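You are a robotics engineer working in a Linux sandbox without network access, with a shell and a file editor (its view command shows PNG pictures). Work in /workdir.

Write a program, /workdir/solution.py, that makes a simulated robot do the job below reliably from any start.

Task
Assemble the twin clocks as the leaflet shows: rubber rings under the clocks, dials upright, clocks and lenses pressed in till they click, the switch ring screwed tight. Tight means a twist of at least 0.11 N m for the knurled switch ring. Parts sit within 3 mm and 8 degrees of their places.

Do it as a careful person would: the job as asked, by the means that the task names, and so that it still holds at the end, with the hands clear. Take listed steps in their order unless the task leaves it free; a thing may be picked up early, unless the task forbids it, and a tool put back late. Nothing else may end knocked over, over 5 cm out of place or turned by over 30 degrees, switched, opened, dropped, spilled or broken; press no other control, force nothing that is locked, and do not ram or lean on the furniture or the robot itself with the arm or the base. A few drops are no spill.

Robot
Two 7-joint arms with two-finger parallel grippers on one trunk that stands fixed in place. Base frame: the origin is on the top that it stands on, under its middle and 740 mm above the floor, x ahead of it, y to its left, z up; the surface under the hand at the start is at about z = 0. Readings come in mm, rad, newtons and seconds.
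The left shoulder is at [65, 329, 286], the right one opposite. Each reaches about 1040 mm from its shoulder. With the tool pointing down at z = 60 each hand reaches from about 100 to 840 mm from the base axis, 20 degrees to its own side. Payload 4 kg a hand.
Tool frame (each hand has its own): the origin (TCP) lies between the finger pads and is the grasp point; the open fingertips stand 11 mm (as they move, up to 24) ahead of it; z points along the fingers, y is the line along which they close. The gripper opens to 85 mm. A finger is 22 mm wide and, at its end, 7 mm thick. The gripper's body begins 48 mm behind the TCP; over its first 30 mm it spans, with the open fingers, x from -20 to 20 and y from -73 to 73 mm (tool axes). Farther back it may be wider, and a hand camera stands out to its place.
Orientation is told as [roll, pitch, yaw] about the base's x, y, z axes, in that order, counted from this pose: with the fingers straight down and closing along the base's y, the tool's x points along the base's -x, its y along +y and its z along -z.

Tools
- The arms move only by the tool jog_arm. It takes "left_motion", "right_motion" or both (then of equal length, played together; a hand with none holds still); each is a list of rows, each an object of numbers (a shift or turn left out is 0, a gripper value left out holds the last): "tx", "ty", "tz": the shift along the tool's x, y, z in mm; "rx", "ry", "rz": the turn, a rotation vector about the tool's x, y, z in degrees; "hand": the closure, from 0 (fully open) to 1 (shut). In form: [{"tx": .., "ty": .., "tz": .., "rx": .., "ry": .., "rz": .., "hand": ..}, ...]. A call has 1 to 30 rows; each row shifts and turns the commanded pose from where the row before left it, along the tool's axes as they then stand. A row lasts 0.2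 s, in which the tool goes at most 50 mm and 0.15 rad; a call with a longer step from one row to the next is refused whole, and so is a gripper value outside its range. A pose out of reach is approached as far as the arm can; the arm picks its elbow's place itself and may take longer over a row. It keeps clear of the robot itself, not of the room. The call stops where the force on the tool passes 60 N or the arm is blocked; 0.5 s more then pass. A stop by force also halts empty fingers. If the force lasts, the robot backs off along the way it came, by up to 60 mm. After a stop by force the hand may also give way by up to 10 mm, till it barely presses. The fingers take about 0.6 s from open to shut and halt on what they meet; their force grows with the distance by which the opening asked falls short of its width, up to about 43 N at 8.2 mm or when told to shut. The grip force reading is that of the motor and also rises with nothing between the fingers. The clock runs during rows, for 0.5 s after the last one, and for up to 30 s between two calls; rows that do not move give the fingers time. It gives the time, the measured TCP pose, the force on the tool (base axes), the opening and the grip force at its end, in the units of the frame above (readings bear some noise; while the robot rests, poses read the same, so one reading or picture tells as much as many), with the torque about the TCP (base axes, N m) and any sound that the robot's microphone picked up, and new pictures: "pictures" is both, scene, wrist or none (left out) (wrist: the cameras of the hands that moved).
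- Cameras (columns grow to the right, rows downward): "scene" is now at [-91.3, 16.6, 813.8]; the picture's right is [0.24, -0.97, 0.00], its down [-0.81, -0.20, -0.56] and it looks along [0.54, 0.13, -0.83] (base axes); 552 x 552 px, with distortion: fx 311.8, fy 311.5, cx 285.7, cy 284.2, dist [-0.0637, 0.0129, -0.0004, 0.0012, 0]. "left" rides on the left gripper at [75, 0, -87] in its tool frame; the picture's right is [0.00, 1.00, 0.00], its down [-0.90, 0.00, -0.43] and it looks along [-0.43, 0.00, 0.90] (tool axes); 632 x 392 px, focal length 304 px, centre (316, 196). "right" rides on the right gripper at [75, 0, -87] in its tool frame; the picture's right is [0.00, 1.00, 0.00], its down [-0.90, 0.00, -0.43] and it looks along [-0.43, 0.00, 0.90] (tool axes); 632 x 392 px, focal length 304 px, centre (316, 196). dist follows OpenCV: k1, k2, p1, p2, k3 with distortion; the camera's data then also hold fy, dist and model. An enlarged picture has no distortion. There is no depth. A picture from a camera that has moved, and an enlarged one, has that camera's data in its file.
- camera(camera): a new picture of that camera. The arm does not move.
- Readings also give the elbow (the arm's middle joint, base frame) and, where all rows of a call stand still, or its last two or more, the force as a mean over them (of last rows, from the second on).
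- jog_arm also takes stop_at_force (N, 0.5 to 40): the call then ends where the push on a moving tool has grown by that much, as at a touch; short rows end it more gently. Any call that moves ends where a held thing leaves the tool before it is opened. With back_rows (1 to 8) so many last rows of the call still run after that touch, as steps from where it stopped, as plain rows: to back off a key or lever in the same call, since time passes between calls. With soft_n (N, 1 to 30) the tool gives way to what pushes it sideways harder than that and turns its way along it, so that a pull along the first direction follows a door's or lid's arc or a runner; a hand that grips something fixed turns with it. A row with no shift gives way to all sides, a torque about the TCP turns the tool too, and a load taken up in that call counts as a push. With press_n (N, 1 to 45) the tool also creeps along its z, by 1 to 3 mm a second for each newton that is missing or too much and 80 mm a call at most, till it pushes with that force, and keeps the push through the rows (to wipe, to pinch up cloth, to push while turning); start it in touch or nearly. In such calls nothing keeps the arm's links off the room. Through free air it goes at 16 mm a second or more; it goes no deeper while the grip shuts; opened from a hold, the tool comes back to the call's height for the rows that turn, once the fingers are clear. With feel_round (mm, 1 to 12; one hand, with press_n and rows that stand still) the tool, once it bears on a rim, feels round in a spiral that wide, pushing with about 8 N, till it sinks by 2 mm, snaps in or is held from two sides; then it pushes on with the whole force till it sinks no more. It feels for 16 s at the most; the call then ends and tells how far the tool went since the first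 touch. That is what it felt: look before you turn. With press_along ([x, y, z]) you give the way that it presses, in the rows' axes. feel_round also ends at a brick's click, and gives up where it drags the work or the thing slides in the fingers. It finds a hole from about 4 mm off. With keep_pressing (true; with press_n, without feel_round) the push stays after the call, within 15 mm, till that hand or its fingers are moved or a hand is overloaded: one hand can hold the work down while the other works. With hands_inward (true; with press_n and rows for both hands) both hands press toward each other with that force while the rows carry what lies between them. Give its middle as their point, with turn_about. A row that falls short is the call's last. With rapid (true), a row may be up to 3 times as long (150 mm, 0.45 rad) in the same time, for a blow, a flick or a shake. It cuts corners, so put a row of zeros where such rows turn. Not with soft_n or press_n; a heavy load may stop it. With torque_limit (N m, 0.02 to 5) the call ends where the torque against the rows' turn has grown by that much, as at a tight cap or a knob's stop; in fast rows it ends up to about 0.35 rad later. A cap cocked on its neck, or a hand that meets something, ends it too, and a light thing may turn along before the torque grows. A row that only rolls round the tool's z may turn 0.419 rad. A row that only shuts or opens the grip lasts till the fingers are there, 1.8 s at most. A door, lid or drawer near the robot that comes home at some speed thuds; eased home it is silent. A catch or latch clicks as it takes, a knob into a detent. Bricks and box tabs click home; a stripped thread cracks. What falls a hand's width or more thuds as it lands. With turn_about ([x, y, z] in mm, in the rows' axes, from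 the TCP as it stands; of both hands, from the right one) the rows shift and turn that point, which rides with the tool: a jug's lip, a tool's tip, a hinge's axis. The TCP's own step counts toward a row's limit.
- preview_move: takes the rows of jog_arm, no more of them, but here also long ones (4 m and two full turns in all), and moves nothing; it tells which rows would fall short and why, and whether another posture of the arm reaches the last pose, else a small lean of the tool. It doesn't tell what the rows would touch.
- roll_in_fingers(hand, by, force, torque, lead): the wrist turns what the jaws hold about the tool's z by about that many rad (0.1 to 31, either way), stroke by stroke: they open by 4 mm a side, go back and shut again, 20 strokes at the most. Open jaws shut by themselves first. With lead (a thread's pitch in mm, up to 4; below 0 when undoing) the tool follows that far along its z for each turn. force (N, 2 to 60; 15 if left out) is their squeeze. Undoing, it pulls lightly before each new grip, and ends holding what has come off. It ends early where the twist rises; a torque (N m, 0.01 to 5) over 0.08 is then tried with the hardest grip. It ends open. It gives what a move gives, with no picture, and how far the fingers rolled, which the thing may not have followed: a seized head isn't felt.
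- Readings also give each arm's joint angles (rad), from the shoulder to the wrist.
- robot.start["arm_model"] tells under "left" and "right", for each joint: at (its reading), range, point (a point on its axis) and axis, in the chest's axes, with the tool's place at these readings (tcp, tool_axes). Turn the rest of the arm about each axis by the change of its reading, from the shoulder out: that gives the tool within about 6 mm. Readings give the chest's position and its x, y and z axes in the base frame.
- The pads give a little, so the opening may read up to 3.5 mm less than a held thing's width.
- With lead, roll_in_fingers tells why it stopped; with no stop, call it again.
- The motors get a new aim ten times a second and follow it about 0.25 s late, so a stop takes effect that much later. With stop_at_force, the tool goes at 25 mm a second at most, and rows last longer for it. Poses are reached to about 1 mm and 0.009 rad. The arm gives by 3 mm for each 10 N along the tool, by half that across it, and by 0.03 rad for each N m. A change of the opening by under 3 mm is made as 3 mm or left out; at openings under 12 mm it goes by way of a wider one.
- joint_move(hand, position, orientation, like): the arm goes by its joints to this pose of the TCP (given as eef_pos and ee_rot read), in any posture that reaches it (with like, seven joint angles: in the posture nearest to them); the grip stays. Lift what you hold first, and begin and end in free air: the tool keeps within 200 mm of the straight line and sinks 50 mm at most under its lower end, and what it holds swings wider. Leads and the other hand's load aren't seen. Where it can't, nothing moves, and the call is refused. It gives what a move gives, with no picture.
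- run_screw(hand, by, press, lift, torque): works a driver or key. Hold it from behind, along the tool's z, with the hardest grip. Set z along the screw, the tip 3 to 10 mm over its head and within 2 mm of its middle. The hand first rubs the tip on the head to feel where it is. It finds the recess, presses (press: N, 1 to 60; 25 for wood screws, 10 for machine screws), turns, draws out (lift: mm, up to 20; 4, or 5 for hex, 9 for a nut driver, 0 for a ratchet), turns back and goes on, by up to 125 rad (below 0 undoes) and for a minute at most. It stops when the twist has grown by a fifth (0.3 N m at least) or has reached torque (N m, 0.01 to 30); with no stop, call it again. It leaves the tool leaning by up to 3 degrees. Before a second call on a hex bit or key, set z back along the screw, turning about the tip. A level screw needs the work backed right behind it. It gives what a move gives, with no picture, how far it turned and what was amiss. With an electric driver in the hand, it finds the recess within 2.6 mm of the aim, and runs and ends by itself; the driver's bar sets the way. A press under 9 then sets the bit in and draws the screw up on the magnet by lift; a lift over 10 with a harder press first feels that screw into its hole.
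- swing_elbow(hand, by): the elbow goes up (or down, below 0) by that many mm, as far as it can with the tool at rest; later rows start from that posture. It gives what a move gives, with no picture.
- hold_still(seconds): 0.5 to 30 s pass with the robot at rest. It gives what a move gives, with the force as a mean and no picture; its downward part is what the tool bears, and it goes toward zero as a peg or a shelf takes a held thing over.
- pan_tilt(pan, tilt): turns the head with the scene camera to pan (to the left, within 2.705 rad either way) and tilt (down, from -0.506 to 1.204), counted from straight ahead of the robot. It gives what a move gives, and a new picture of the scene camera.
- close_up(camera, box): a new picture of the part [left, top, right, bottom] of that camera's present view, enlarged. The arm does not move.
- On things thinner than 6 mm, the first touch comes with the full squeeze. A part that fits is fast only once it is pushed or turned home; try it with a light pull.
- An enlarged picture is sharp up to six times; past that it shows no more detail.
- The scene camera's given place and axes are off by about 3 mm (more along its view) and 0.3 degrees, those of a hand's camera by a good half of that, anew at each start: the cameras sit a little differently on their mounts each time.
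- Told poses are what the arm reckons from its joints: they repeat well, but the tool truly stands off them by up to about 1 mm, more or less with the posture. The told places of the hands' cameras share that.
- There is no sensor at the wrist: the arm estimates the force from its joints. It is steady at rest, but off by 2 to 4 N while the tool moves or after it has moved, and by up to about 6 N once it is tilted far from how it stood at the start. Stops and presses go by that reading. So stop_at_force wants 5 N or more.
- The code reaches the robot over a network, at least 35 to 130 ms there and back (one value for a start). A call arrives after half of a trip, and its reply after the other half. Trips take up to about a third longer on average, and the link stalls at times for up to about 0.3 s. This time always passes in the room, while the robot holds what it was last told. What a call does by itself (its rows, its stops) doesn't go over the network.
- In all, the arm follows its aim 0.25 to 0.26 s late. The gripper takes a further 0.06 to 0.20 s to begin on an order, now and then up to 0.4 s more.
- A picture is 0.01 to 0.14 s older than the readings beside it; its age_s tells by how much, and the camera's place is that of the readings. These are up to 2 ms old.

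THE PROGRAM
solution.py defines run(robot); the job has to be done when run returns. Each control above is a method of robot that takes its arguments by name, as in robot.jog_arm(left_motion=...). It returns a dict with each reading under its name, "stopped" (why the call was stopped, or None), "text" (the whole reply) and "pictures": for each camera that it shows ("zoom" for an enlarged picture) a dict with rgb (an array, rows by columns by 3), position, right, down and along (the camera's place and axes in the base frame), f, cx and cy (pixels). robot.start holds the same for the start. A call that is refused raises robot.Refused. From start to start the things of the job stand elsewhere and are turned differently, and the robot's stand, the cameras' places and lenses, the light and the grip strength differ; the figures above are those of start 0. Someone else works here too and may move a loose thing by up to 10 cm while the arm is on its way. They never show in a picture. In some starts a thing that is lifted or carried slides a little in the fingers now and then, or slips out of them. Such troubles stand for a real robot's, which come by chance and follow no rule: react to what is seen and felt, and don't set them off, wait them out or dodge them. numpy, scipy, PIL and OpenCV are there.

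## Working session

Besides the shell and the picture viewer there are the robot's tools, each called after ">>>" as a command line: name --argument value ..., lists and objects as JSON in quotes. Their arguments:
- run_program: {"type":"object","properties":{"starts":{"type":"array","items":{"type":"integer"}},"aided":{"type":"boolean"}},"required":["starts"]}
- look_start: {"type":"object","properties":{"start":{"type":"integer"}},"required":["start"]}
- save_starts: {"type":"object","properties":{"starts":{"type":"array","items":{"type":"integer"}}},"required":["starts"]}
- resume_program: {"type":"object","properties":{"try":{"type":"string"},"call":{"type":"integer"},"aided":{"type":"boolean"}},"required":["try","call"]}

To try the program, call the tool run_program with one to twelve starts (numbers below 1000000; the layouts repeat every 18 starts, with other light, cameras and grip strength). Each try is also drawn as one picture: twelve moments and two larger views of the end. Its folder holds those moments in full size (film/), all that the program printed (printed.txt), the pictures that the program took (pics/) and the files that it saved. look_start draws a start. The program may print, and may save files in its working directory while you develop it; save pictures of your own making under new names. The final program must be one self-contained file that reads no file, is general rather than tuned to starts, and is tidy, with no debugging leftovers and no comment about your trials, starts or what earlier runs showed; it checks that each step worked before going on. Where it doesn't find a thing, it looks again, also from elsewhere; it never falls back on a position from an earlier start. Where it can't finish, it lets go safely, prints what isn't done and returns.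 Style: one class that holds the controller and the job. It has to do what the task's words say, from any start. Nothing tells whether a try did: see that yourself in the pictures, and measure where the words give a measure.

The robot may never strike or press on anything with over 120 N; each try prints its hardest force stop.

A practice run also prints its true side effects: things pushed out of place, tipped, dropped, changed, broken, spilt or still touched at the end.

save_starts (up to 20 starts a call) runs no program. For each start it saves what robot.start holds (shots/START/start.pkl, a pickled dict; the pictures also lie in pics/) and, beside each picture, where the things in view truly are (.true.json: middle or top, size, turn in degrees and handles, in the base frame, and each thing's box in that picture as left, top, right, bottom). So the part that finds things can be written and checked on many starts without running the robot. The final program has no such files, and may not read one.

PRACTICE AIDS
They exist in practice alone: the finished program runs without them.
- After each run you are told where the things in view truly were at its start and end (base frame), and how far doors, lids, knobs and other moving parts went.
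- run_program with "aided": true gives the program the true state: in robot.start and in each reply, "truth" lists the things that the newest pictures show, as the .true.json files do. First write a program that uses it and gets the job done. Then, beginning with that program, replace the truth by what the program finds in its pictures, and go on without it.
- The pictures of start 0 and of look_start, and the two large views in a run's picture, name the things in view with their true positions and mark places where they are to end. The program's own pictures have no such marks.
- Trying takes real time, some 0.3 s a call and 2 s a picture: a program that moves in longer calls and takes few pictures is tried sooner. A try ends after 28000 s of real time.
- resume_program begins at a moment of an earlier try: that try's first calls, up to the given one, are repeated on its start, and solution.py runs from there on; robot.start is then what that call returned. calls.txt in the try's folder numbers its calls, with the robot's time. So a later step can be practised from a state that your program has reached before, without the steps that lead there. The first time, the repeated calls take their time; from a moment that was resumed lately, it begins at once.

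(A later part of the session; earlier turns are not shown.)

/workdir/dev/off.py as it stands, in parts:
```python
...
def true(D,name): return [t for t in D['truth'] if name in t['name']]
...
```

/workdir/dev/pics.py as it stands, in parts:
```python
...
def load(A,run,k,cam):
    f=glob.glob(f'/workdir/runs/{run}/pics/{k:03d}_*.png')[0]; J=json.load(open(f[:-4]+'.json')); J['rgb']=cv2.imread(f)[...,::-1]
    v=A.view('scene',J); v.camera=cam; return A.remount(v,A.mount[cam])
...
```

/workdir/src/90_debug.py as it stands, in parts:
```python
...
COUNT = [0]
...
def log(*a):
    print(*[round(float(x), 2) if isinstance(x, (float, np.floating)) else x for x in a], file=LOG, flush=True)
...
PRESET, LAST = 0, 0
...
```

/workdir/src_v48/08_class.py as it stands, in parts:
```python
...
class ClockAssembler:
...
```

```bash
cd /workdir; cat runs/048_start90002/calls.txt | awk '{print $1,$2,$4}' | awk '$2<420' | awk '{k=$3; if(k==p){n++} else {if(p)printf "%s:%s:%s x%d | ", s,t,substr(p,1,7),n; n=1; s=$1; t=$2}; p=k}' | fold -w 220; grep -c hold_still runs/048_*/calls.txt; cd dev; python at.py 048_start90002 30 420 200 hand
```

```text
1:0.1:preview x1 | 2:2.8:jog_arm x1 | 3:2.9:preview x1 | 4:5.9:jog_arm x1 | 5:7.0:pan_til x1 | 6:7.4:close_u x2 | 8:8.7:preview x1 | 9:12.4:jog_arm x1 | 10:12.5:close_u x1 | 11:12.5:preview x1 | 12:15.5:jog_arm x1 | 13:1
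5.6:close_u x1 | 14:15.6:preview x1 | 15:19.3:jog_arm x1 | 16:19.4:close_u x1 | 17:19.9:preview x1 | 18:24.6:jog_arm x1 | 19:24.6:preview x1 | 20:28.2:jog_arm x1 | 21:28.3:close_u x1 | 22:28.4:preview x1 | 23:31.5:jog_ar
m x1 | 24:31.5:close_u x1 | 25:31.6:preview x1 | 26:34.6:jog_arm x1 | 27:34.6:close_u x1 | 28:35.1:preview x1 | 29:39.8:jog_arm x1 | 30:39.9:close_u x4 | 34:42.1:preview x1 | 35:47.1:jog_arm x1 | 36:47.1:close_u x1 | 37:
47.2:preview x1 | 38:49.3:jog_arm x1 | 39:49.4:close_u x1 | 40:50.6:preview x1 | 41:53.6:jog_arm x1 | 42:53.7:close_u x1 | 43:59.3:jog_arm x1 | 44:59.4:preview x1 | 45:61.5:jog_arm x5 | 50:74.4:preview x1 | 51:79.6:jog_a
rm x1 | 52:79.8:close_u x2 | 54:81.7:preview x1 | 55:86.6:jog_arm x1 | 56:86.7:close_u x1 | 57:86.8:preview x1 | 58:88.7:jog_arm x1 | 59:88.7:close_u x1 | 60:90.1:preview x1 | 61:93.0:jog_arm x1 | 62:93.1:close_u x1 | 63
:98.5:preview x1 | 64:102.8:jog_arm x1 | 65:102.8:close_u x2 | 67:104.8:preview x1 | 68:109.7:jog_arm x1 | 69:109.7:close_u x1 | 70:109.8:preview x1 | 71:111.7:jog_arm x1 | 72:111.8:close_u x1 | 73:113.1:preview x1 | 74:
116.0:jog_arm x1 | 75:116.1:close_u x1 | 76:117.6:preview x1 | 77:121.9:jog_arm x1 | 78:122.0:close_u x2 | 80:124.2:preview x1 | 81:127.5:jog_arm x1 | 82:127.5:camera x1 | 83:127.6:preview x1 | 84:130.5:jog_arm x1 | 85:1
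30.6:camera x1 | 86:131.5:jog_arm x2 | 88:135.3:joint_m x1 | 89:135.4:preview x1 | 90:137.1:jog_arm x1 | 91:138.5:preview x1 | 92:142.4:jog_arm x1 | 93:142.4:camera x1 | 94:142.5:preview x1 | 95:145.5:jog_arm x1 | 96:145
.5:camera x1 | 97:146.4:jog_arm x2 | 99:153.5:joint_m x1 | 100:153.5:preview x1 | 101:154.5:jog_arm x1 | 102:156.1:preview x1 | 103:160.1:jog_arm x1 | 104:160.2:close_u x1 | 105:160.3:preview x1 | 106:161.4:jog_arm x1 | 
107:161.5:close_u x1 | 108:173.6:preview x1 | 109:174.7:jog_arm x1 | 110:174.8:close_u x1 | 111:174.8:preview x1 | 112:176.8:jog_arm x1 | 113:176.8:close_u x1 | 114:178.2:preview x1 | 115:182.6:jog_arm x1 | 116:182.6:clo
se_u x10 | 126:193.1:preview x1 | 127:198.0:jog_arm x1 | 128:198.2:close_u x1 | 129:198.3:preview x1 | 130:200.2:jog_arm x1 | 131:200.2:close_u x1 | 132:201.7:preview x1 | 133:204.7:jog_arm x1 | 134:204.7:close_u x1 | 13
5:210.4:preview x1 | 136:214.8:jog_arm x1 | 137:214.8:close_u x2 | 139:217.1:preview x1 | 140:222.0:jog_arm x1 | 141:222.1:close_u x1 | 142:222.1:preview x1 | 143:224.1:jog_arm x1 | 144:224.1:close_u x1 | 145:225.4:previ
ew x1 | 146:228.6:jog_arm x1 | 147:228.6:close_u x1 | 148:230.4:preview x1 | 149:232.1:jog_arm x1 | 150:232.2:close_u x1 | 151:232.2:preview x1 | 152:234.4:jog_arm x1 | 153:234.4:close_u x1 | 154:235.9:preview x2 | 156:2
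43.4:jog_arm x2 | 158:244.8:close_u x1 | 159:246.8:preview x1 | 160:252.9:jog_arm x1 | 161:252.9:close_u x2 | 163:255.3:preview x1 | 164:259.1:jog_arm x1 | 165:259.2:camera x1 | 166:259.2:preview x1 | 167:262.2:jog_arm x
1 | 168:262.3:camera x1 | 169:263.2:jog_arm x2 | 171:267.9:joint_m x1 | 172:267.9:preview x1 | 173:269.6:jog_arm x1 | 174:271.3:preview x1 | 175:275.0:jog_arm x1 | 176:275.1:camera x1 | 177:275.2:preview x2 | 179:281.8:j
og_arm x2 | 181:283.2:camera x1 | 182:283.3:preview x1 | 183:286.2:jog_arm x1 | 184:288.0:preview x1 | 185:293.3:jog_arm x1 | 186:293.3:close_u x1 | 187:293.4:preview x1 | 188:295.5:jog_arm x1 | 189:295.6:close_u x1 | 19
0:297.0:preview x1 | 191:298.8:jog_arm x1 | 192:298.9:close_u x1 | 193:300.8:preview x1 | 194:306.1:jog_arm x1 | 195:306.2:preview x1 | 196:308.7:jog_arm x1 | 197:309.0:close_u x1 | 198:309.1:preview x1 | 199:311.2:jog_a
rm x1 | 200:311.2:close_u x1 | 201:322.6:preview x1 | 202:325.4:jog_arm x1 | 203:325.5:preview x1 | 204:329.6:jog_arm x1 | 205:329.7:close_u x1 | 206:329.8:preview x1 | 207:331.9:jog_arm x1 | 208:331.9:close_u x1 | 209:3
33.5:preview x1 | 210:337.8:jog_arm x1 | 211:337.9:close_u x10 | 221:349.2:preview x1 | 222:354.0:jog_arm x1 | 223:354.0:close_u x1 | 224:354.1:preview x1 | 225:356.0:jog_arm x1 | 226:356.1:close_u x1 | 227:357.6:preview
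 x1 | 228:360.6:jog_arm x1 | 229:360.7:close_u x1 | 230:366.7:preview x1 | 231:371.0:jog_arm x1 | 232:371.1:close_u x2 | 234:373.3:preview x1 | 235:378.0:jog_arm x1 | 236:378.1:close_u x1 | 237:378.2:preview x1 | 238:380
.1:jog_arm x1 | 239:380.1:close_u x1 | 240:381.6:preview x1 | 241:385.3:jog_arm x1 | 242:385.3:close_u x1 | 243:387.1:preview x1 | 244:391.4:jog_arm x1 | 245:391.4:close_u x2 | 247:394.0:preview x1 | 248:397.1:jog_arm x1
 | 249:397.1:camera x1 | 250:397.2:preview x1 | 251:400.2:jog_arm x1 | 252:400.2:camera x1 | 253:401.1:jog_arm x2 | 255:405.0:joint_m x1 | 256:405.0:preview x1 | 257:406.0:jog_arm x1 | 258:407.4:preview x1 | 259:412.2:jo
g_arm x1 | 260:412.3:close_u x1 | 261:412.4:preview x1 | 262:414.5:jog_arm x1 | 263:414.5:close_u x1 | runs/048_start90000/calls.txt:0
runs/048_start90001/calls.txt:1
runs/048_start90002/calls.txt:0
runs/048_start90003/calls.txt:0
runs/048_start90004/calls.txt:0
runs/048_start90005/calls.txt:0
runs/048_start90006/calls.txt:1
runs/048_start90007/calls.txt:0
runs/048_start90008/calls.txt:0
(744, 1400, 3)
```

View /workdir/v/a.png

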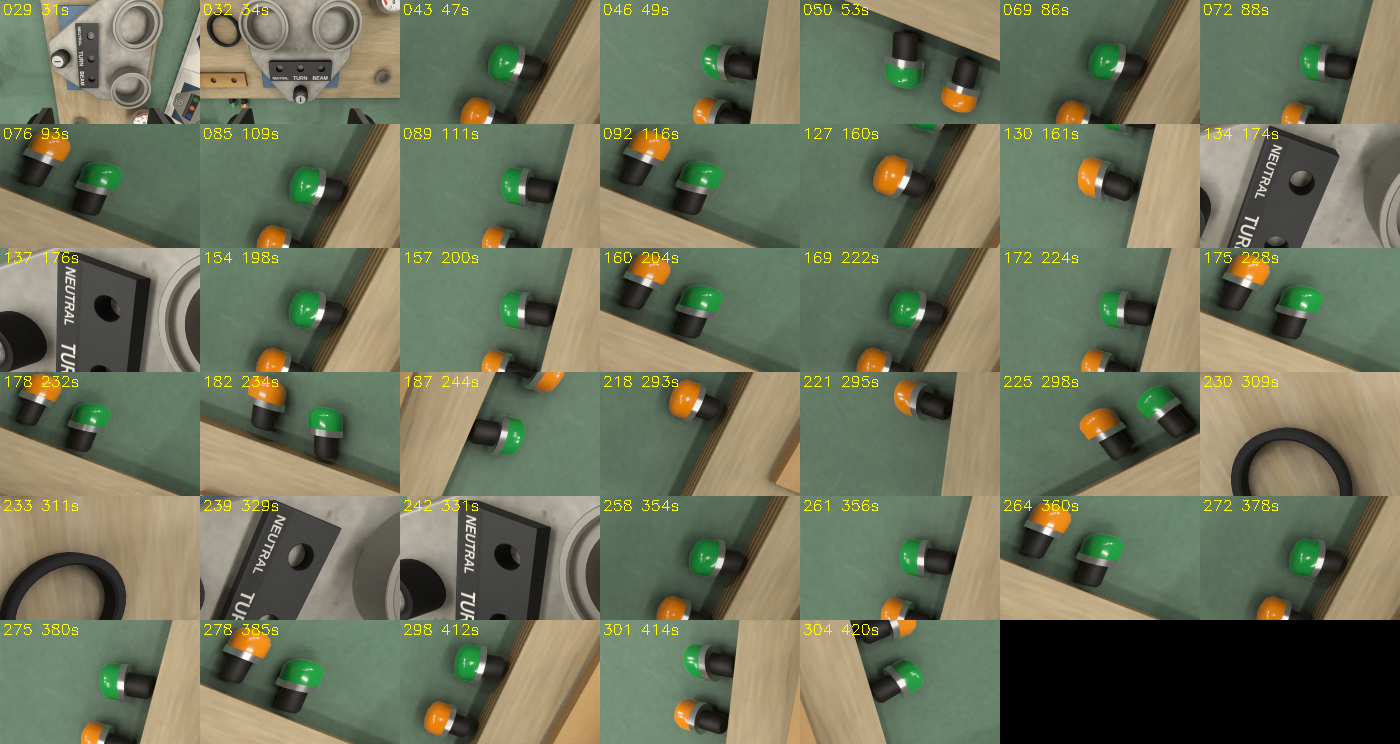

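```bash
cd /workdir; sed -i 's/^PRESET, LAST = .*/PRESET, LAST = 0, 1/' src/90_debug.py; cat >> src/90_debug.py <<'E'

_fetch = ClockAssembler.fetch
def _f(self, seat, part):
    import pickle
    COUNT[0] += 1
    keep = {k: v for k, v in vars(self).items() if k not in ("robot", "state")}
    keep["state"] = {k: v for k, v in self.state.items() if k != "pictures"}
    if COUNT[0] < 6: pickle.dump((keep, seat, part), open("%03d_fetch.pk2" % COUNT[0], "wb"))
    log("board", self.board, "housing", self.housing)
    return _fetch(self, seat, part)
ClockAssembler.fetch = _f
ROUNDS_PER_SEAT = 4 if LAST == 1 else ROUNDS_PER_SEAT
E
sh build.sh; cat src/08_class.py; grep -n "class Record" -A8 src/*.py; grep -n "Record" src/00_head.py src/05_helpers.py | head -3
```

```text
class Setback(Exception):
    """A step did not work out; the job looks again and tries anew."""


class ClockAssembler:
    def __init__(self, robot):
        self.robot = robot
        self.state = robot.start
        self.mount = {camera: np.zeros(6) for camera in HANDS + ("scene",)}
        self.gain = {camera: np.array([0.96, 1.0, 1.08], np.float32) for camera in self.mount}
        self.heights = self.airspace = np.full(MAP_SHAPE, 130, np.float32)
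        self.board = self.leaflet = self.housing = self.head_view = None
        self.overview, self.earlier_overview, self.bulky = [], [], []
        self.grip = None
        self.clicked = False
        self.failed_tries, self.dead_ends = [], []
        self.fitted = []
        self.begun, self.fastened = set(), set()
        self.last_seen = {}
        self.ring_top = 0.3 * UP
        self.in_work, self.hindrances = SEATS, {}

src/00_head.py:7:from types import SimpleNamespace as Record
```

>>> run_program --starts '[90002]'

```text
start 90002: the program ran to its end; ended at 213 s after 151 calls; force stops 0; side effects: none; picture: runs/049_start90002/film.png
truly, at the start (base frame, mm): clock housing middle [319.0, 50.0, 59.0], turned -90.0 degrees; rubber mounting ring middle [361.0, 285.0, 24.0], turned -90.0 degrees; rubber mounting ring middle [361.0, 193.0, 24.0], turned -90.0 degrees; green lamp lens middle [195.0, 220.0, 9.0], turned 99.0 degrees; orange lamp lens middle [193.0, 191.0, 9.0], turned -89.0 degrees; blue lamp lens middle [261.0, 285.0, 30.0], turned -90.0 degrees; black speedometer middle [410.0, -200.0, 42.0], turned 141.0 degrees; white rev counter middle [415.0, -94.0, 42.0], turned 116.0 degrees; knurled switch ring middle [266.0, -130.0, 23.0], turned -90.0 degrees; clock parts board middle [321.0, 50.0, 13.0], turned -90.0 degrees; clocks leaflet middle [598.0, 56.0, 133.0], turned -95.0 degrees
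truly, at the end (base frame, mm): clock housing middle [319.0, 50.0, 59.0], turned -90.0 degrees; rubber mounting ring middle [361.0, 285.0, 24.0], turned -90.0 degrees; rubber mounting ring middle [361.0, 193.0, 24.0], turned -90.0 degrees; green lamp lens middle [303.0, 86.0, 79.0], turned 5.0 degrees; orange lamp lens middle [193.0, 191.0, 9.0], turned -89.0 degrees; blue lamp lens middle [261.0, 285.0, 30.0], turned -90.0 degrees; black speedometer middle [410.0, -200.0, 42.0], turned 141.0 degrees; white rev counter middle [415.0, -94.0, 42.0], turned 116.0 degrees; knurled switch ring middle [266.0, -130.0, 23.0], turned -90.0 degrees; yellow duster middle [359.0, -493.0, 22.0], its own corners [[418.0, -470.0, 5.0], [465.0, -534.0, 17.0], [309.0, -435.0, 43.0], [354.0, -403.0, 1.0]], 20% lying open; water tub middle [516.0, 550.0, 28.0], turned -90.0 degrees
The twin clocks are assembled.
```

```bash
cd /workdir; grep -v "^survey" runs/049_start90002/log.txt | cut -c1-200 | head -50; ls runs/049_start90002; sed -n 43,49p runs/048_start90002/calls.txt; cat src/40_bench.py | sed -n 1,80p
```

```text
spot housing [304.   46.5   0. ] 2.16
calibrate left 3 [319.04  49.71  -0.  ] 0.93 [-1.51  1.16 -0.26 -0.16  0.71  0.33]
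calibrate right 3 [319.16  49.55  -0.  ] 0.8 [-0.45  0.03 -2.44  1.44 -0.2  -0.15]
head 0.93
----- green lens 38.4
examine green lens [303.16  85.55  79.  ] -> [283.06  67.14  91.89] [ 0.43 -0.14 -0.89] [ 0.1  -0.01  0.12  0.11]
examine green lens [186.2  219.11  15.  ] -> [194.18 219.81   8.34] [-0.99 -0.14 -0.03] [0.1  0.08 0.57 0.47 0.61 0.38]
board [307.14  49.29   0.  ] housing [319.16  49.55  -0.  ]
options 0 []
options 0 []
options 30 ['r1.3', 'r1.3', 'r1.4', 'r1.5']
rake right [193.7  225.35  44.15] [-57.96  15.53   0.  ] True [-0.15  0.27 -0.95] [0.28 0.94 0.22]
press 7 {} [193.8 227.   43. ] [ -13.01   12.78 -106.4 ] [-1.6, 0.3, 6.5] []
raked [138.5 240.6  25.9]
----- green lens 77.6
examine green lens [178.57 220.42  11.  ] -> [175.38 220.1   10.68] [ 0.01 -0.   -1.  ] [ 0.58  0.01  0.71 -0.13  0.69  0.27]
board [307.14  49.29   0.  ] housing [319.16  49.55  -0.  ]
options 0 []
options 30 ['r6.4', 'r6.4', 'r6.5', 'r6.6']
grasp right [-6.39  0.   19.44] [-0.64  0.    0.77] tool z [-0.6   0.2  -0.78] x [-0.74  0.24  0.63] 34.6 6.41
confirm [-0.21 -0.09  0.  ] [ 0.77 -0.  ] 0.04
closed 17.5 32.7 [0.5, 2.4, 0.8]
width 17.5
width 17.5
in hand [-0.3  -0.43 -0.28] [ 0.7  -0.01] lower [-0.37 -0.02  2.73] 0.15
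   objection right [ 292. -220.  106.] [-0.45  0.24 -0.86] [ 0.75 -0.42 -0.51] right hand would fall short: row 20, 21, 22, 23, 24, 25, 26 (row 20: joint 6, 7 at its end (1 is at the shoulder); short 
set down at [ 260.49 -203.     46.06] tool z [-0.45  0.24 -0.86] axis [-0.81  0.47 -0.34]
width 17.5
landed [0.41 0.1  0.04]
----- green lens 124.9
examine green lens [ 249.66 -194.61   33.  ] -> [ 253.83 -197.51   28.2 ] [-0.77  0.53  0.34] [0.54 0.5  0.6  0.43 0.69 0.42]
board [307.14  49.29   0.  ] housing [319.16  49.55  -0.  ]
options 0 []
options 28 ['l1.5', 'l2.0', 'l2.3', 'l2.6']
grasp left [-0.08  0.   22.96] [-0.77  0.   -0.64] tool z [ 0.28 -0.19 -0.94] x [ 0.77 -0.53  0.34] 34.6 1.53
confirm [-0.36  0.16  0.03] [0.23 0.4 ] 0.17
closed 18.0 32.6 [0.4, 0.9, 0.6]
width 18.0
width 18.0
in hand [ 0.04 -0.02  0.05] [0.28 0.39] lower [-1.24  0.01  2.25] 0.71
   objection left [ 252. -170.   88.] [ 0.75  0.21 -0.62] [-0.6  -0.15 -0.78] left hand would fall short: row 22 (row 22: the arm would meet the other arm; short by 35.0 mm and 0.0 rad; no clear postu
set down at [ 304.58 -120.86   44.42] tool z [ 0.78  0.01 -0.62] axis [-0.  0.  1.]
width 18.0
landed [-0.48  0.06  1.48]
----- green lens 168.3
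examine green lens [ 318.29 -121.07   31.  ] -> [ 319.97 -120.19   30.  ] [0. 0. 1.] [0.73 0.42 0.72 0.4 ]
board [307.14  49.29   0.  ] housing [319.16  49.55  -0.  ]
options 30 ['r0.1', 'r0.1', 'r0.1', 'r0.1']
grasp right [ 0.    0.   24.36] [ 0.  0. -1.] tool z [-0. -0. -1.] x [-0.28  0.96 -0.  ] 34.6 0.13
confirm [ 0.14 -0.26 -0.  ] [0.77 0.44] 0.2
001_fetch.pk2
002_fetch.pk2
003_confirm.pkl
004_inhand.pkl
005_fetch.pk2
006_confirm.pkl
007_inhand.pkl
009_confirm.pkl
010_seat.pkl
011_inhand.pkl
012_inspect.pkl
013_inspect.pkl
calls.txt
film
film.png
joints.txt
log.txt
pics
printed.txt
solution.py
43 59.3 s jog_arm
44 59.4 s preview_move
45 61.5 s jog_arm
46 65.7 s jog_arm
47 68.2 s jog_arm
48 72.8 s jog_arm
49 74.3 s jog_arm
    # ----------------------------------------------------------------- bench

    @staticmethod
    def placed(place, points):
        """Points of a thing that stands flat at (x, y, heading), in the room."""
        return np.asarray(points, float) @ cv2.Rodrigues(UP * place[2])[0].T + [place[0], place[1], 0]

    def spot_flat(self, views, model, around, span, headings, grain):
        """The best (x, y, heading) for a flat-standing thing near a point, with its score."""
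        points = model.edges[0]
        anchor = np.r_[around[:2], points[:, 2].mean()]
        size = np.linalg.norm(points[:, :2], axis=1).max() + span + 20
        steps = np.arange(-span, span + 1, grain)
        places = anchor + lattice(steps, steps, [0])
        scores = np.zeros((len(headings), len(places)))
        for view in views:
            view = self.redrawn(view, anchor, size, grain, -UP)
            features = self.features(view, model.shades, 1.2)
            for row, angle in zip(scores, headings):
                place = (*anchor[:2], angle)
                edges = (self.placed(place, points), self.placed((0, 0, angle), model.edges[1]), 1.5)
                patches = [(self.placed(place, patch), shares) for patch, shares in model.patches]
                row += self.votes(view, features, self.pattern(view, edges, patches), anchor, places) / len(views)
        row, column = np.unravel_index(scores.argmax(), scores.shape)
        return np.r_[places[column, :2], headings[row]], float(scores.max())

    def fit_flat(self, views, model, place, reaches, grain, slack=(5, 5, 0.1), mount_slack=(1e-4,) * 6):
        """Refines a flat-standing thing's place, and with it the mount of the camera that took the views."""
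        camera, (points, tangents) = views[0].camera, model.edges
        anchor = np.r_[place[:2], points[:, 2].mean()]
        size = np.linalg.norm(points[:, :2], axis=1).max() * 1.2 + 10

        def edges_for(view, values, _):
            turned = self.placed((0, 0, values[2]), tangents)
            return self.remount(view, values[3:]), self.placed(values, points), turned, None

        values, quality = self.fit_edges([self.redrawn(view, anchor, size, grain) for view in views], edges_for,
                                         np.r_[place, self.mount[camera]], reaches, np.r_[slack, mount_slack])
        self.mount[camera] = values[3:]
        for view in views:
            self.remount(view, values[3:])
        return values[:3], quality
```

```bash
cd /workdir; cat src/42_setup.py; sed -n 1,60p src/00_head.py; cat dev/off.py | head -40; ls dev | tr '\n' ' '
```

```text
    def head_zoom(self, x, y):
        """The head camera's enlarged picture round a point, given in the board's frame."""
        size = self.head_view.image.shape[0]
        half = 0.31 * self.head_view.focal
        pixel = np.clip(self.project(self.head_view, self.placed(self.board, [x, y, 0])), half, size - half)
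        return self.enlarged("scene", np.r_[pixel - half, pixel + half])

    def take_overview(self):
        for hand in HANDS:
            self.park(hand)
        self.overview = [self.head_zoom(-30, y) for y in (200, -150)]

    def spot_housing(self):
        place, score = self.spot_flat(self.overview, housing_model(self.fitted), self.board, 170,
                                      np.arange(0, 360, 6) * DEG, 2.5)
        log("spot housing", place, score)
        if score < 1.2:
            raise Setback("the housing is not in sight")
        return place

    def calibrate(self, hand):
        """Finds the true mount of a hand's camera, and the housing's place, in pictures from several sides."""
        self.use(hand)
        views, model, middle = [], housing_model(self.fitted), np.r_[self.housing[:2], 85]
        for yaw in (0, 90, 180, 45, 135):
            rotation = turn(UP, SIDE[hand] * yaw * DEG) @ TOOL_DOWN
            eye = middle - rotation @ CAMERA_AXES @ [0, -44, 220]
            if len(views) < 3 and self.travel(hand, eye - rotation @ CAMERA_AT, rotation):
                views.append(self.close_up(hand, middle, 99))
        if views:
            self.balance(views)
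            headings = self.housing[2] + np.arange(-6, 7, 2) * DEG
            spots = np.array([self.spot_flat([view], model, self.housing, 20, headings, 1.2)[0] for view in views])
            shifts = np.vstack([np.c_[np.eye(2), -view.axes[:2, :2]] for view in views] + [0.2 * np.eye(4)[2:]])
            rough = np.linalg.lstsq(shifts, np.r_[spots[:, :2].ravel(), 0, 0], rcond=None)[0]
            self.mount[hand][:2] += rough[2:]
            place, quality = self.fit_flat(views, model, np.r_[rough[:2], spots[:, 2].mean()],
                                           (5, 4, 3, 3, 2, 2, 1.5, 1, 1), 0.4, mount_slack=(2, 2, 2) + (0.003,) * 3)
            log("calibrate", hand, len(views), place, quality, self.mount[hand] * [1, 1, 1, 1e3, 1e3, 1e3])
            if quality < 0.6:
                self.mount[hand] = np.zeros(6)
                raise Setback(f"the {hand} camera's pictures of the housing do not agree")
            self.housing = place

    def calibrate_head(self):
        """Corrects the head camera by the housing, whose place the hands know better."""
        model = housing_model(self.fitted)
        self.take_overview()
        place, _ = self.spot_flat(self.overview, model, self.housing, 30, self.housing[2:], 1.5)
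        self.mount["scene"][:3] += np.r_[self.housing[:2] - place[:2], 0] @ self.head_view.told[1]
        views = [self.remount(view, self.mount["scene"]) for view in self.overview]
        _, quality = self.fit_flat(views, model, self.housing, (7, 6, 4, 3, 2, 1.5), 0.8,
                                   slack=(1e-3, 1e-3, 1e-5), mount_slack=(3, 3, 4, 0.005, 0.005, 0.005))
        log("head", quality)
        if quality < 0.55:
            self.mount["scene"] = np.zeros(6)
            raise Setback("the head camera and the hands' cameras do not agree")
        self.remount(self.head_view, self.mount["scene"])
        self.board, _ = self.fit_flat(views, BOARD, self.board, (10, 7, 5, 3, 2), 1.0)
        self.leaflet, _ = self.fit_flat(views + [self.head_view], LEAFLET, self.leaflet, (10, 7, 5, 3), 1.5)

    def learn_bench(self, pan):
        """Finds the board, the leaflet and the housing, and calibrates all cameras."""
        for hand in HANDS:
            self.park(hand)
        self.state = self.robot.pan_tilt(pan=pan, tilt=1.1)
        self.head_view = self.view("scene", self.state["pictures"]["scene"])
        self.balance([self.head_view])
        self.board, score = self.spot_flat([self.head_view], BOARD, (300, 60), 200, np.arange(-30, 31, 3) * DEG, 4)
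        if score < 0.8:
            raise Setback("the board is not in sight")
        self.take_overview()
        self.leaflet, _ = self.spot_flat([self.head_view], LEAFLET, self.placed(self.board, [190, 0, 0]), 200,
                                         self.board[2] + np.arange(-24, 25, 3) * DEG, 4)
        self.housing = self.spot_housing()
        self.draw_maps()
        for hand in HANDS:
            self.calibrate(hand)
        self.calibrate_head()
        self.draw_maps()
        return True

    def track_housing(self, views, span, turns, reaches, grain):
        """The housing's place and how well it fits: about where it was, unless it fits clearly better elsewhere."""
        model = housing_model(self.fitted)
        stayed = self.fit_flat(views, model, self.housing, reaches, grain, slack=(3, 3, 0.02))
        if stayed[1] > 0.8:
            return stayed
        place, _ = self.spot_flat(views, model, self.housing, span, self.housing[2] + turns, 3 * grain)
        moved = self.fit_flat(views, model, place, (reaches[0] * 1.5, *reaches), grain)
        log("track", stayed[0] - self.housing, stayed[1], moved[0] - self.housing, moved[1])
        return moved if moved[1] > stayed[1] + 0.08 else stayed

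    def survey(self):
        """A fresh look over the bench, which notes the loose clocks and a housing that has been moved."""
        self.take_overview()
        place, quality = self.track_housing(self.overview, 120, np.arange(-48, 49, 4) * DEG, (5, 4, 3, 2, 1.5), 0.8)
        log("survey", place - self.housing, quality)
        if quality > 0.35 and np.abs((place - self.housing) * [1, 1, 80]).max() > 4:
            self.housing = place
        self.draw_maps()
        self.bulky = self.candidates("white clock", self.overview)

"""Assembles the twin clocks: lamp lenses, switch ring, rubber rings, clocks.

Lengths are in mm and angles in radians. A pose is a position with a rotation
matrix; a part's pose is the middle of its foot with the direction of its axis.
"""
import itertools
from types import SimpleNamespace as Record

import cv2
import numpy as np
from scipy.spatial.transform import Rotation

DEG = np.pi / 180
UP = np.array([0.0, 0.0, 1.0])
HANDS = ("left", "right")
SIDE = {"left": 1, "right": -1}

# The robot.
TOOL_DOWN = np.diag([-1.0, 1.0, -1.0])
FULL_OPENING = 85.3
TIP_REACH = ([0, 17, 34, 51, 68, 85.3], [24.1, 24.4, 23.2, 20.8, 16.7, 10.9])
PAD_HALF_WIDTH = 11.0
FINGER_THICKNESS = {0: 8.0, 8: 9.0, 18: 10.0, 30: 11.0}
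CAMERA_AT = np.array([75.0, 0.0, -87.0])
CAMERA_PITCH = 25.46 * DEG
CAMERA_AXES = np.array([[0, -np.cos(CAMERA_PITCH), -np.sin(CAMERA_PITCH)],
                        [1, 0, 0],
                        [0, -np.sin(CAMERA_PITCH), np.cos(CAMERA_PITCH)]])
CAMERA_FOCAL, CAMERA_SIZE = 304.0, np.array([632, 392])
UPPER_ARM, FOREARM, WRIST_TO_TCP = 421.0, 314.0, 310.0
SHOULDER = {hand: np.array([62.0, 330.0 * side, 286.0]) for hand, side in SIDE.items()}
COLUMN_RADIUS, COLUMN_BERTH = 47.5, 57.0
PARKING = {hand: np.array([350.0, 560.0 * side, 180.0]) for hand, side in SIDE.items()}
OPEN_LANE = 340.0
SHELF_FRONT, SHELF_UNDERSIDE, WALL_BEHIND_BOARD, WRIST_RADIUS = 440.0, 580.0, 410.0, 60.0

# The map of heights that moves are checked against.
MAP_ORIGIN, MAP_CELL, MAP_SHAPE = np.array([-200.0, -800.0]), 2.0, (550, 800)
BENCH_AREA = np.array([[-40.0, -500.0], [640.0, 660.0]])
CLUTTER_HEIGHT, HEADWAY = 70.0, 10.0
BOARD_TOP = 18.0
WOOD, MAT = np.array([180.0, 165.0, 139.0]), np.array([102.0, 132.0, 117.0])
LEAFLET_LEAN = 27 * DEG
import sys,pickle,glob,time,numpy as np,cv2
sys.path.insert(0,'/workdir/dev')
from show import sheet
np.set_printoptions(precision=2,suppress=True,linewidth=220)
exec(''.join(open(f).read() for f in sorted(glob.glob('/workdir/src/[0-8]*.py'))),globals())
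HOUSING=housing_model()
def log(*a): pass
save=truly=log
class Fake: start={}
STARTS=(0,1,2,6,7,8,9,10,11,12,13,15,17)
def data(s):
    D=pickle.load(open(f'/workdir/data/{s}.pkl','rb'))
    for v in [v for k in ('scene','survey','housing_left','housing_right') for v in D[k]]+[v for t,vs in D['parts'] for v in vs]: v.aim=np.eye(3); v.seen=np.ones(v.image.shape[:2],np.float32)
    for v in D['survey']: v.seen[232:]=0
    return D
def dots(im,U,c=(255,0,0),r=1.0):
    im=np.ascontiguousarray(np.clip(im,0,255).astype(np.uint8))
    for u in U:
        if np.abs(u).max()<5000: cv2.circle(im,(int(round(u[0]*16)),int(round(u[1]*16))),int(r*16),c,-1,cv2.LINE_AA,4)
    return im
def true(D,name): return [t for t in D['truth'] if name in t['name']]
NAME={'green lamp lens':'green lens','orange lamp lens':'orange lens','blue lamp lens':'blue lens','rubber mounting ring':'rubber ring','knurled switch ring':'switch ring','black speedometer':'black clock','white rev counter':'white clock'}
def calibrated(s):
    A=ClockAssembler(Fake); D=data(s); T=true(D,'housing')[0]; H=np.r_[T['centre'][:2],(T['yaw']+90)*DEG]
    for hand in HANDS:
        vs=D['housing_'+hand]; A.balance(vs)
        g,q=A.fit_flat(vs,HOUSING,H,(4,3,2,1.5,1,1),0.4,mount_slack=(2,2,2,.003,.003,.003))
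    A.housing=g; A.balance(D['scene'][:1])
    for v in D['survey']+[v for t,vs in D['parts'] for v in vs]: A.remount(v,A.mount[v.camera])
    return A,D
def overlay(A,v,fit,size=200):
    sh=SHAPES[fit.name]; w=A.redrawn(v,fit.centre,sh.size*1.4,sh.size*2.8/size); fr=swing(UP,fit.axis)
    P,_=A.outline(sh,(w.position-fit.centre)@fr)
    return dots(w.image,A.project(w,P@fr.T+fit.centre),r=.7)
def benched(s):
    A,D=calibrated(s); full=D['scene'][0]; zs=D['scene'][1:]
    h,_=A.spot_flat(zs,HOUSING,A.housing,30,A.housing[2]+np.arange(-6,7,3)*DEG,1.5)
    A.mount['scene'][:3]+=np.r_[A.housing[:2]-h[:2],0]@zs[0].told[1]
    for v in zs: A.remount(v,A.mount['scene'])
    h,q=A.fit_flat(zs,HOUSING,A.housing,(7,6,4,3,2,1.5),0.8,slack=(1e-3,1e-3,1e-5),mount_slack=(3,3,4,.005,.005,.005))
at.py base.py collect.py e1.py e2.py e3.py e4.py e5.py e6.py e7.py ed.py exp1.py m1.py m2.py m3.py mont.py off.py ov.py pics.py show.py sum.sh sum2.sh t.py t10.py t11.py t12.py t13.py t2.py t20.py t21.py t22.py t3.py t4.py t5.py t6.py t7.py t8.py t9.py util.py v004.pkl 
```

```bash
cd /workdir; ls shots | tr '\n' ' '; ls shots/2 shots/2/pics; python - <<'E'
import json,glob
f=glob.glob('/workdir/shots/2/pics/*scene.true.json')[0]; print(str(json.load(open(f)))[:500])
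E
ls runs/048_start90002/pics | head -24 | tr '\n' ' '; cat runs/048_start90002/pics/006_scene.json | head -c 900; cat runs/048_start90002/pics/007_zoom.json | head -c 600; cat runs/048_start90002/printed.txt; cat dev/pics.py | head -30
```

```text
0 1 10 11 115 116 12 13 14 15 16 17 18 2 20 200 201 202 203 204 205 206 207 208 209 210 211 212 213 214 215 216 217 218 219 220 221 222 223 224 225 226 227 228 229 230 231 232 233 234 235 236 237 24 29 3 30 33 4 48 5 51 6 7 8 9 shots/2:
pics
start.pkl

shots/2/pics:
000_left.json
000_left.png
000_left.true.json
000_right.json
000_right.png
000_right.true.json
000_scene.json
000_scene.png
000_scene.true.json
{'time_s': 0.0, 'things': [{'name': 'clock housing', 'centre': [319.0, 50.0, 59.0], 'size': [183.0, 180.0, 82.0], 'yaw': -90.0, 'tilt': 0, 'foot_top_z': [18.0, 100.0], 'box': [225, 260, 292, 327]}, {'name': 'rubber mounting ring', 'centre': [361.0, 285.0, 24.0], 'size': [59.0, 59.0, 11.0], 'yaw': -90.0, 'tilt': 0, 'foot_top_z': [18.0, 29.0], 'box': [167, 281, 189, 299]}, {'name': 'rubber mounting ring', 'centre': [361.0, 193.0, 24.0], 'size': [59.0, 59.0, 11.0], 'yaw': -90.0, 'tilt': 0, 'foot_to
000_left.json 000_left.png 000_right.json 000_right.png 000_scene.json 000_scene.png 006_scene.json 006_scene.png 007_zoom.json 007_zoom.png 008_zoom.json 008_zoom.png 012_zoom.json 012_zoom.png 015_zoom.json 015_zoom.png 019_zoom.json 019_zoom.png 025_zoom.json 025_zoom.png 029_zoom.json 029_zoom.png 032_zoom.json 032_zoom.png {"position": [-97.6, 9.4, 806.0], "right": [0.1488, -0.9889, 0.0], "down": [-0.8813, -0.1326, -0.4536], "along": [0.4486, 0.0675, -0.8912], "f": 306.9, "cx": 285.7, "cy": 284.2, "fy": 306.6, "dist": [-0.0637, 0.0129, -0.0004, 0.0012, 0], "model": "radial", "age_s": 0.112}{"position": [-97.6, 9.4, 806.0], "right":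 [0.1487, -0.9889, 0.0], "down": [-0.8812, -0.1326, -0.4537], "along": [0.4486, 0.0675, -0.8912], "f": 870.2, "cx": 453.2, "cy": 270.5, "age_s": 0.121}Not done: the green lens. Last hindrance: the green lens lies where no hand can get at it.
from off import *
import json
def files(run): return sorted(glob.glob(f'/workdir/runs/{run}/pics/*.png'),key=lambda f:int(f.split('/')[-1].split('_')[0]))
def load(A,run,k,cam):
    f=glob.glob(f'/workdir/runs/{run}/pics/{k:03d}_*.png')[0]; J=json.load(open(f[:-4]+'.json')); J['rgb']=cv2.imread(f)[...,::-1]
    v=A.view('scene',J); v.camera=cam; return A.remount(v,A.mount[cam])
def mounted(run):
    A=ClockAssembler(Fake)
    for f in glob.glob(f'/workdir/runs/{run}/*confirm.pkl'):
        v,_=pickle.load(open(f,'rb')); A.mount[v.camera]=np.r_[(v.position-v.told[0])@v.told[1], cv2.Rodrigues(v.told[1].T@v.axes)[0].ravel()]
    return A
if __name__=='__main__':
    run=sys.argv[1]; ims=[]; W=int(sys.argv[4]) if len(sys.argv)>4 else 230
    for f in files(run):
        if not int(sys.argv[2])<=int(f.split('/')[-1].split('_')[0])<=int(sys.argv[3]): continue
        im=cv2.imread(f)[...,::-1]
        if im.shape[0]==im.shape[1] and len(sys.argv)<6: continue
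        im=np.ascontiguousarray(cv2.resize(im,(W,int(W*im.shape[0]/im.shape[1])),interpolation=cv2.INTER_AREA)); cv2.putText(im,f.split('/')[-1][:-4],(2,12),0,0.45,(255,255,0)); ims.append(im)
    sheet(ims,1380//W,'/workdir/v/a.png',1)
```

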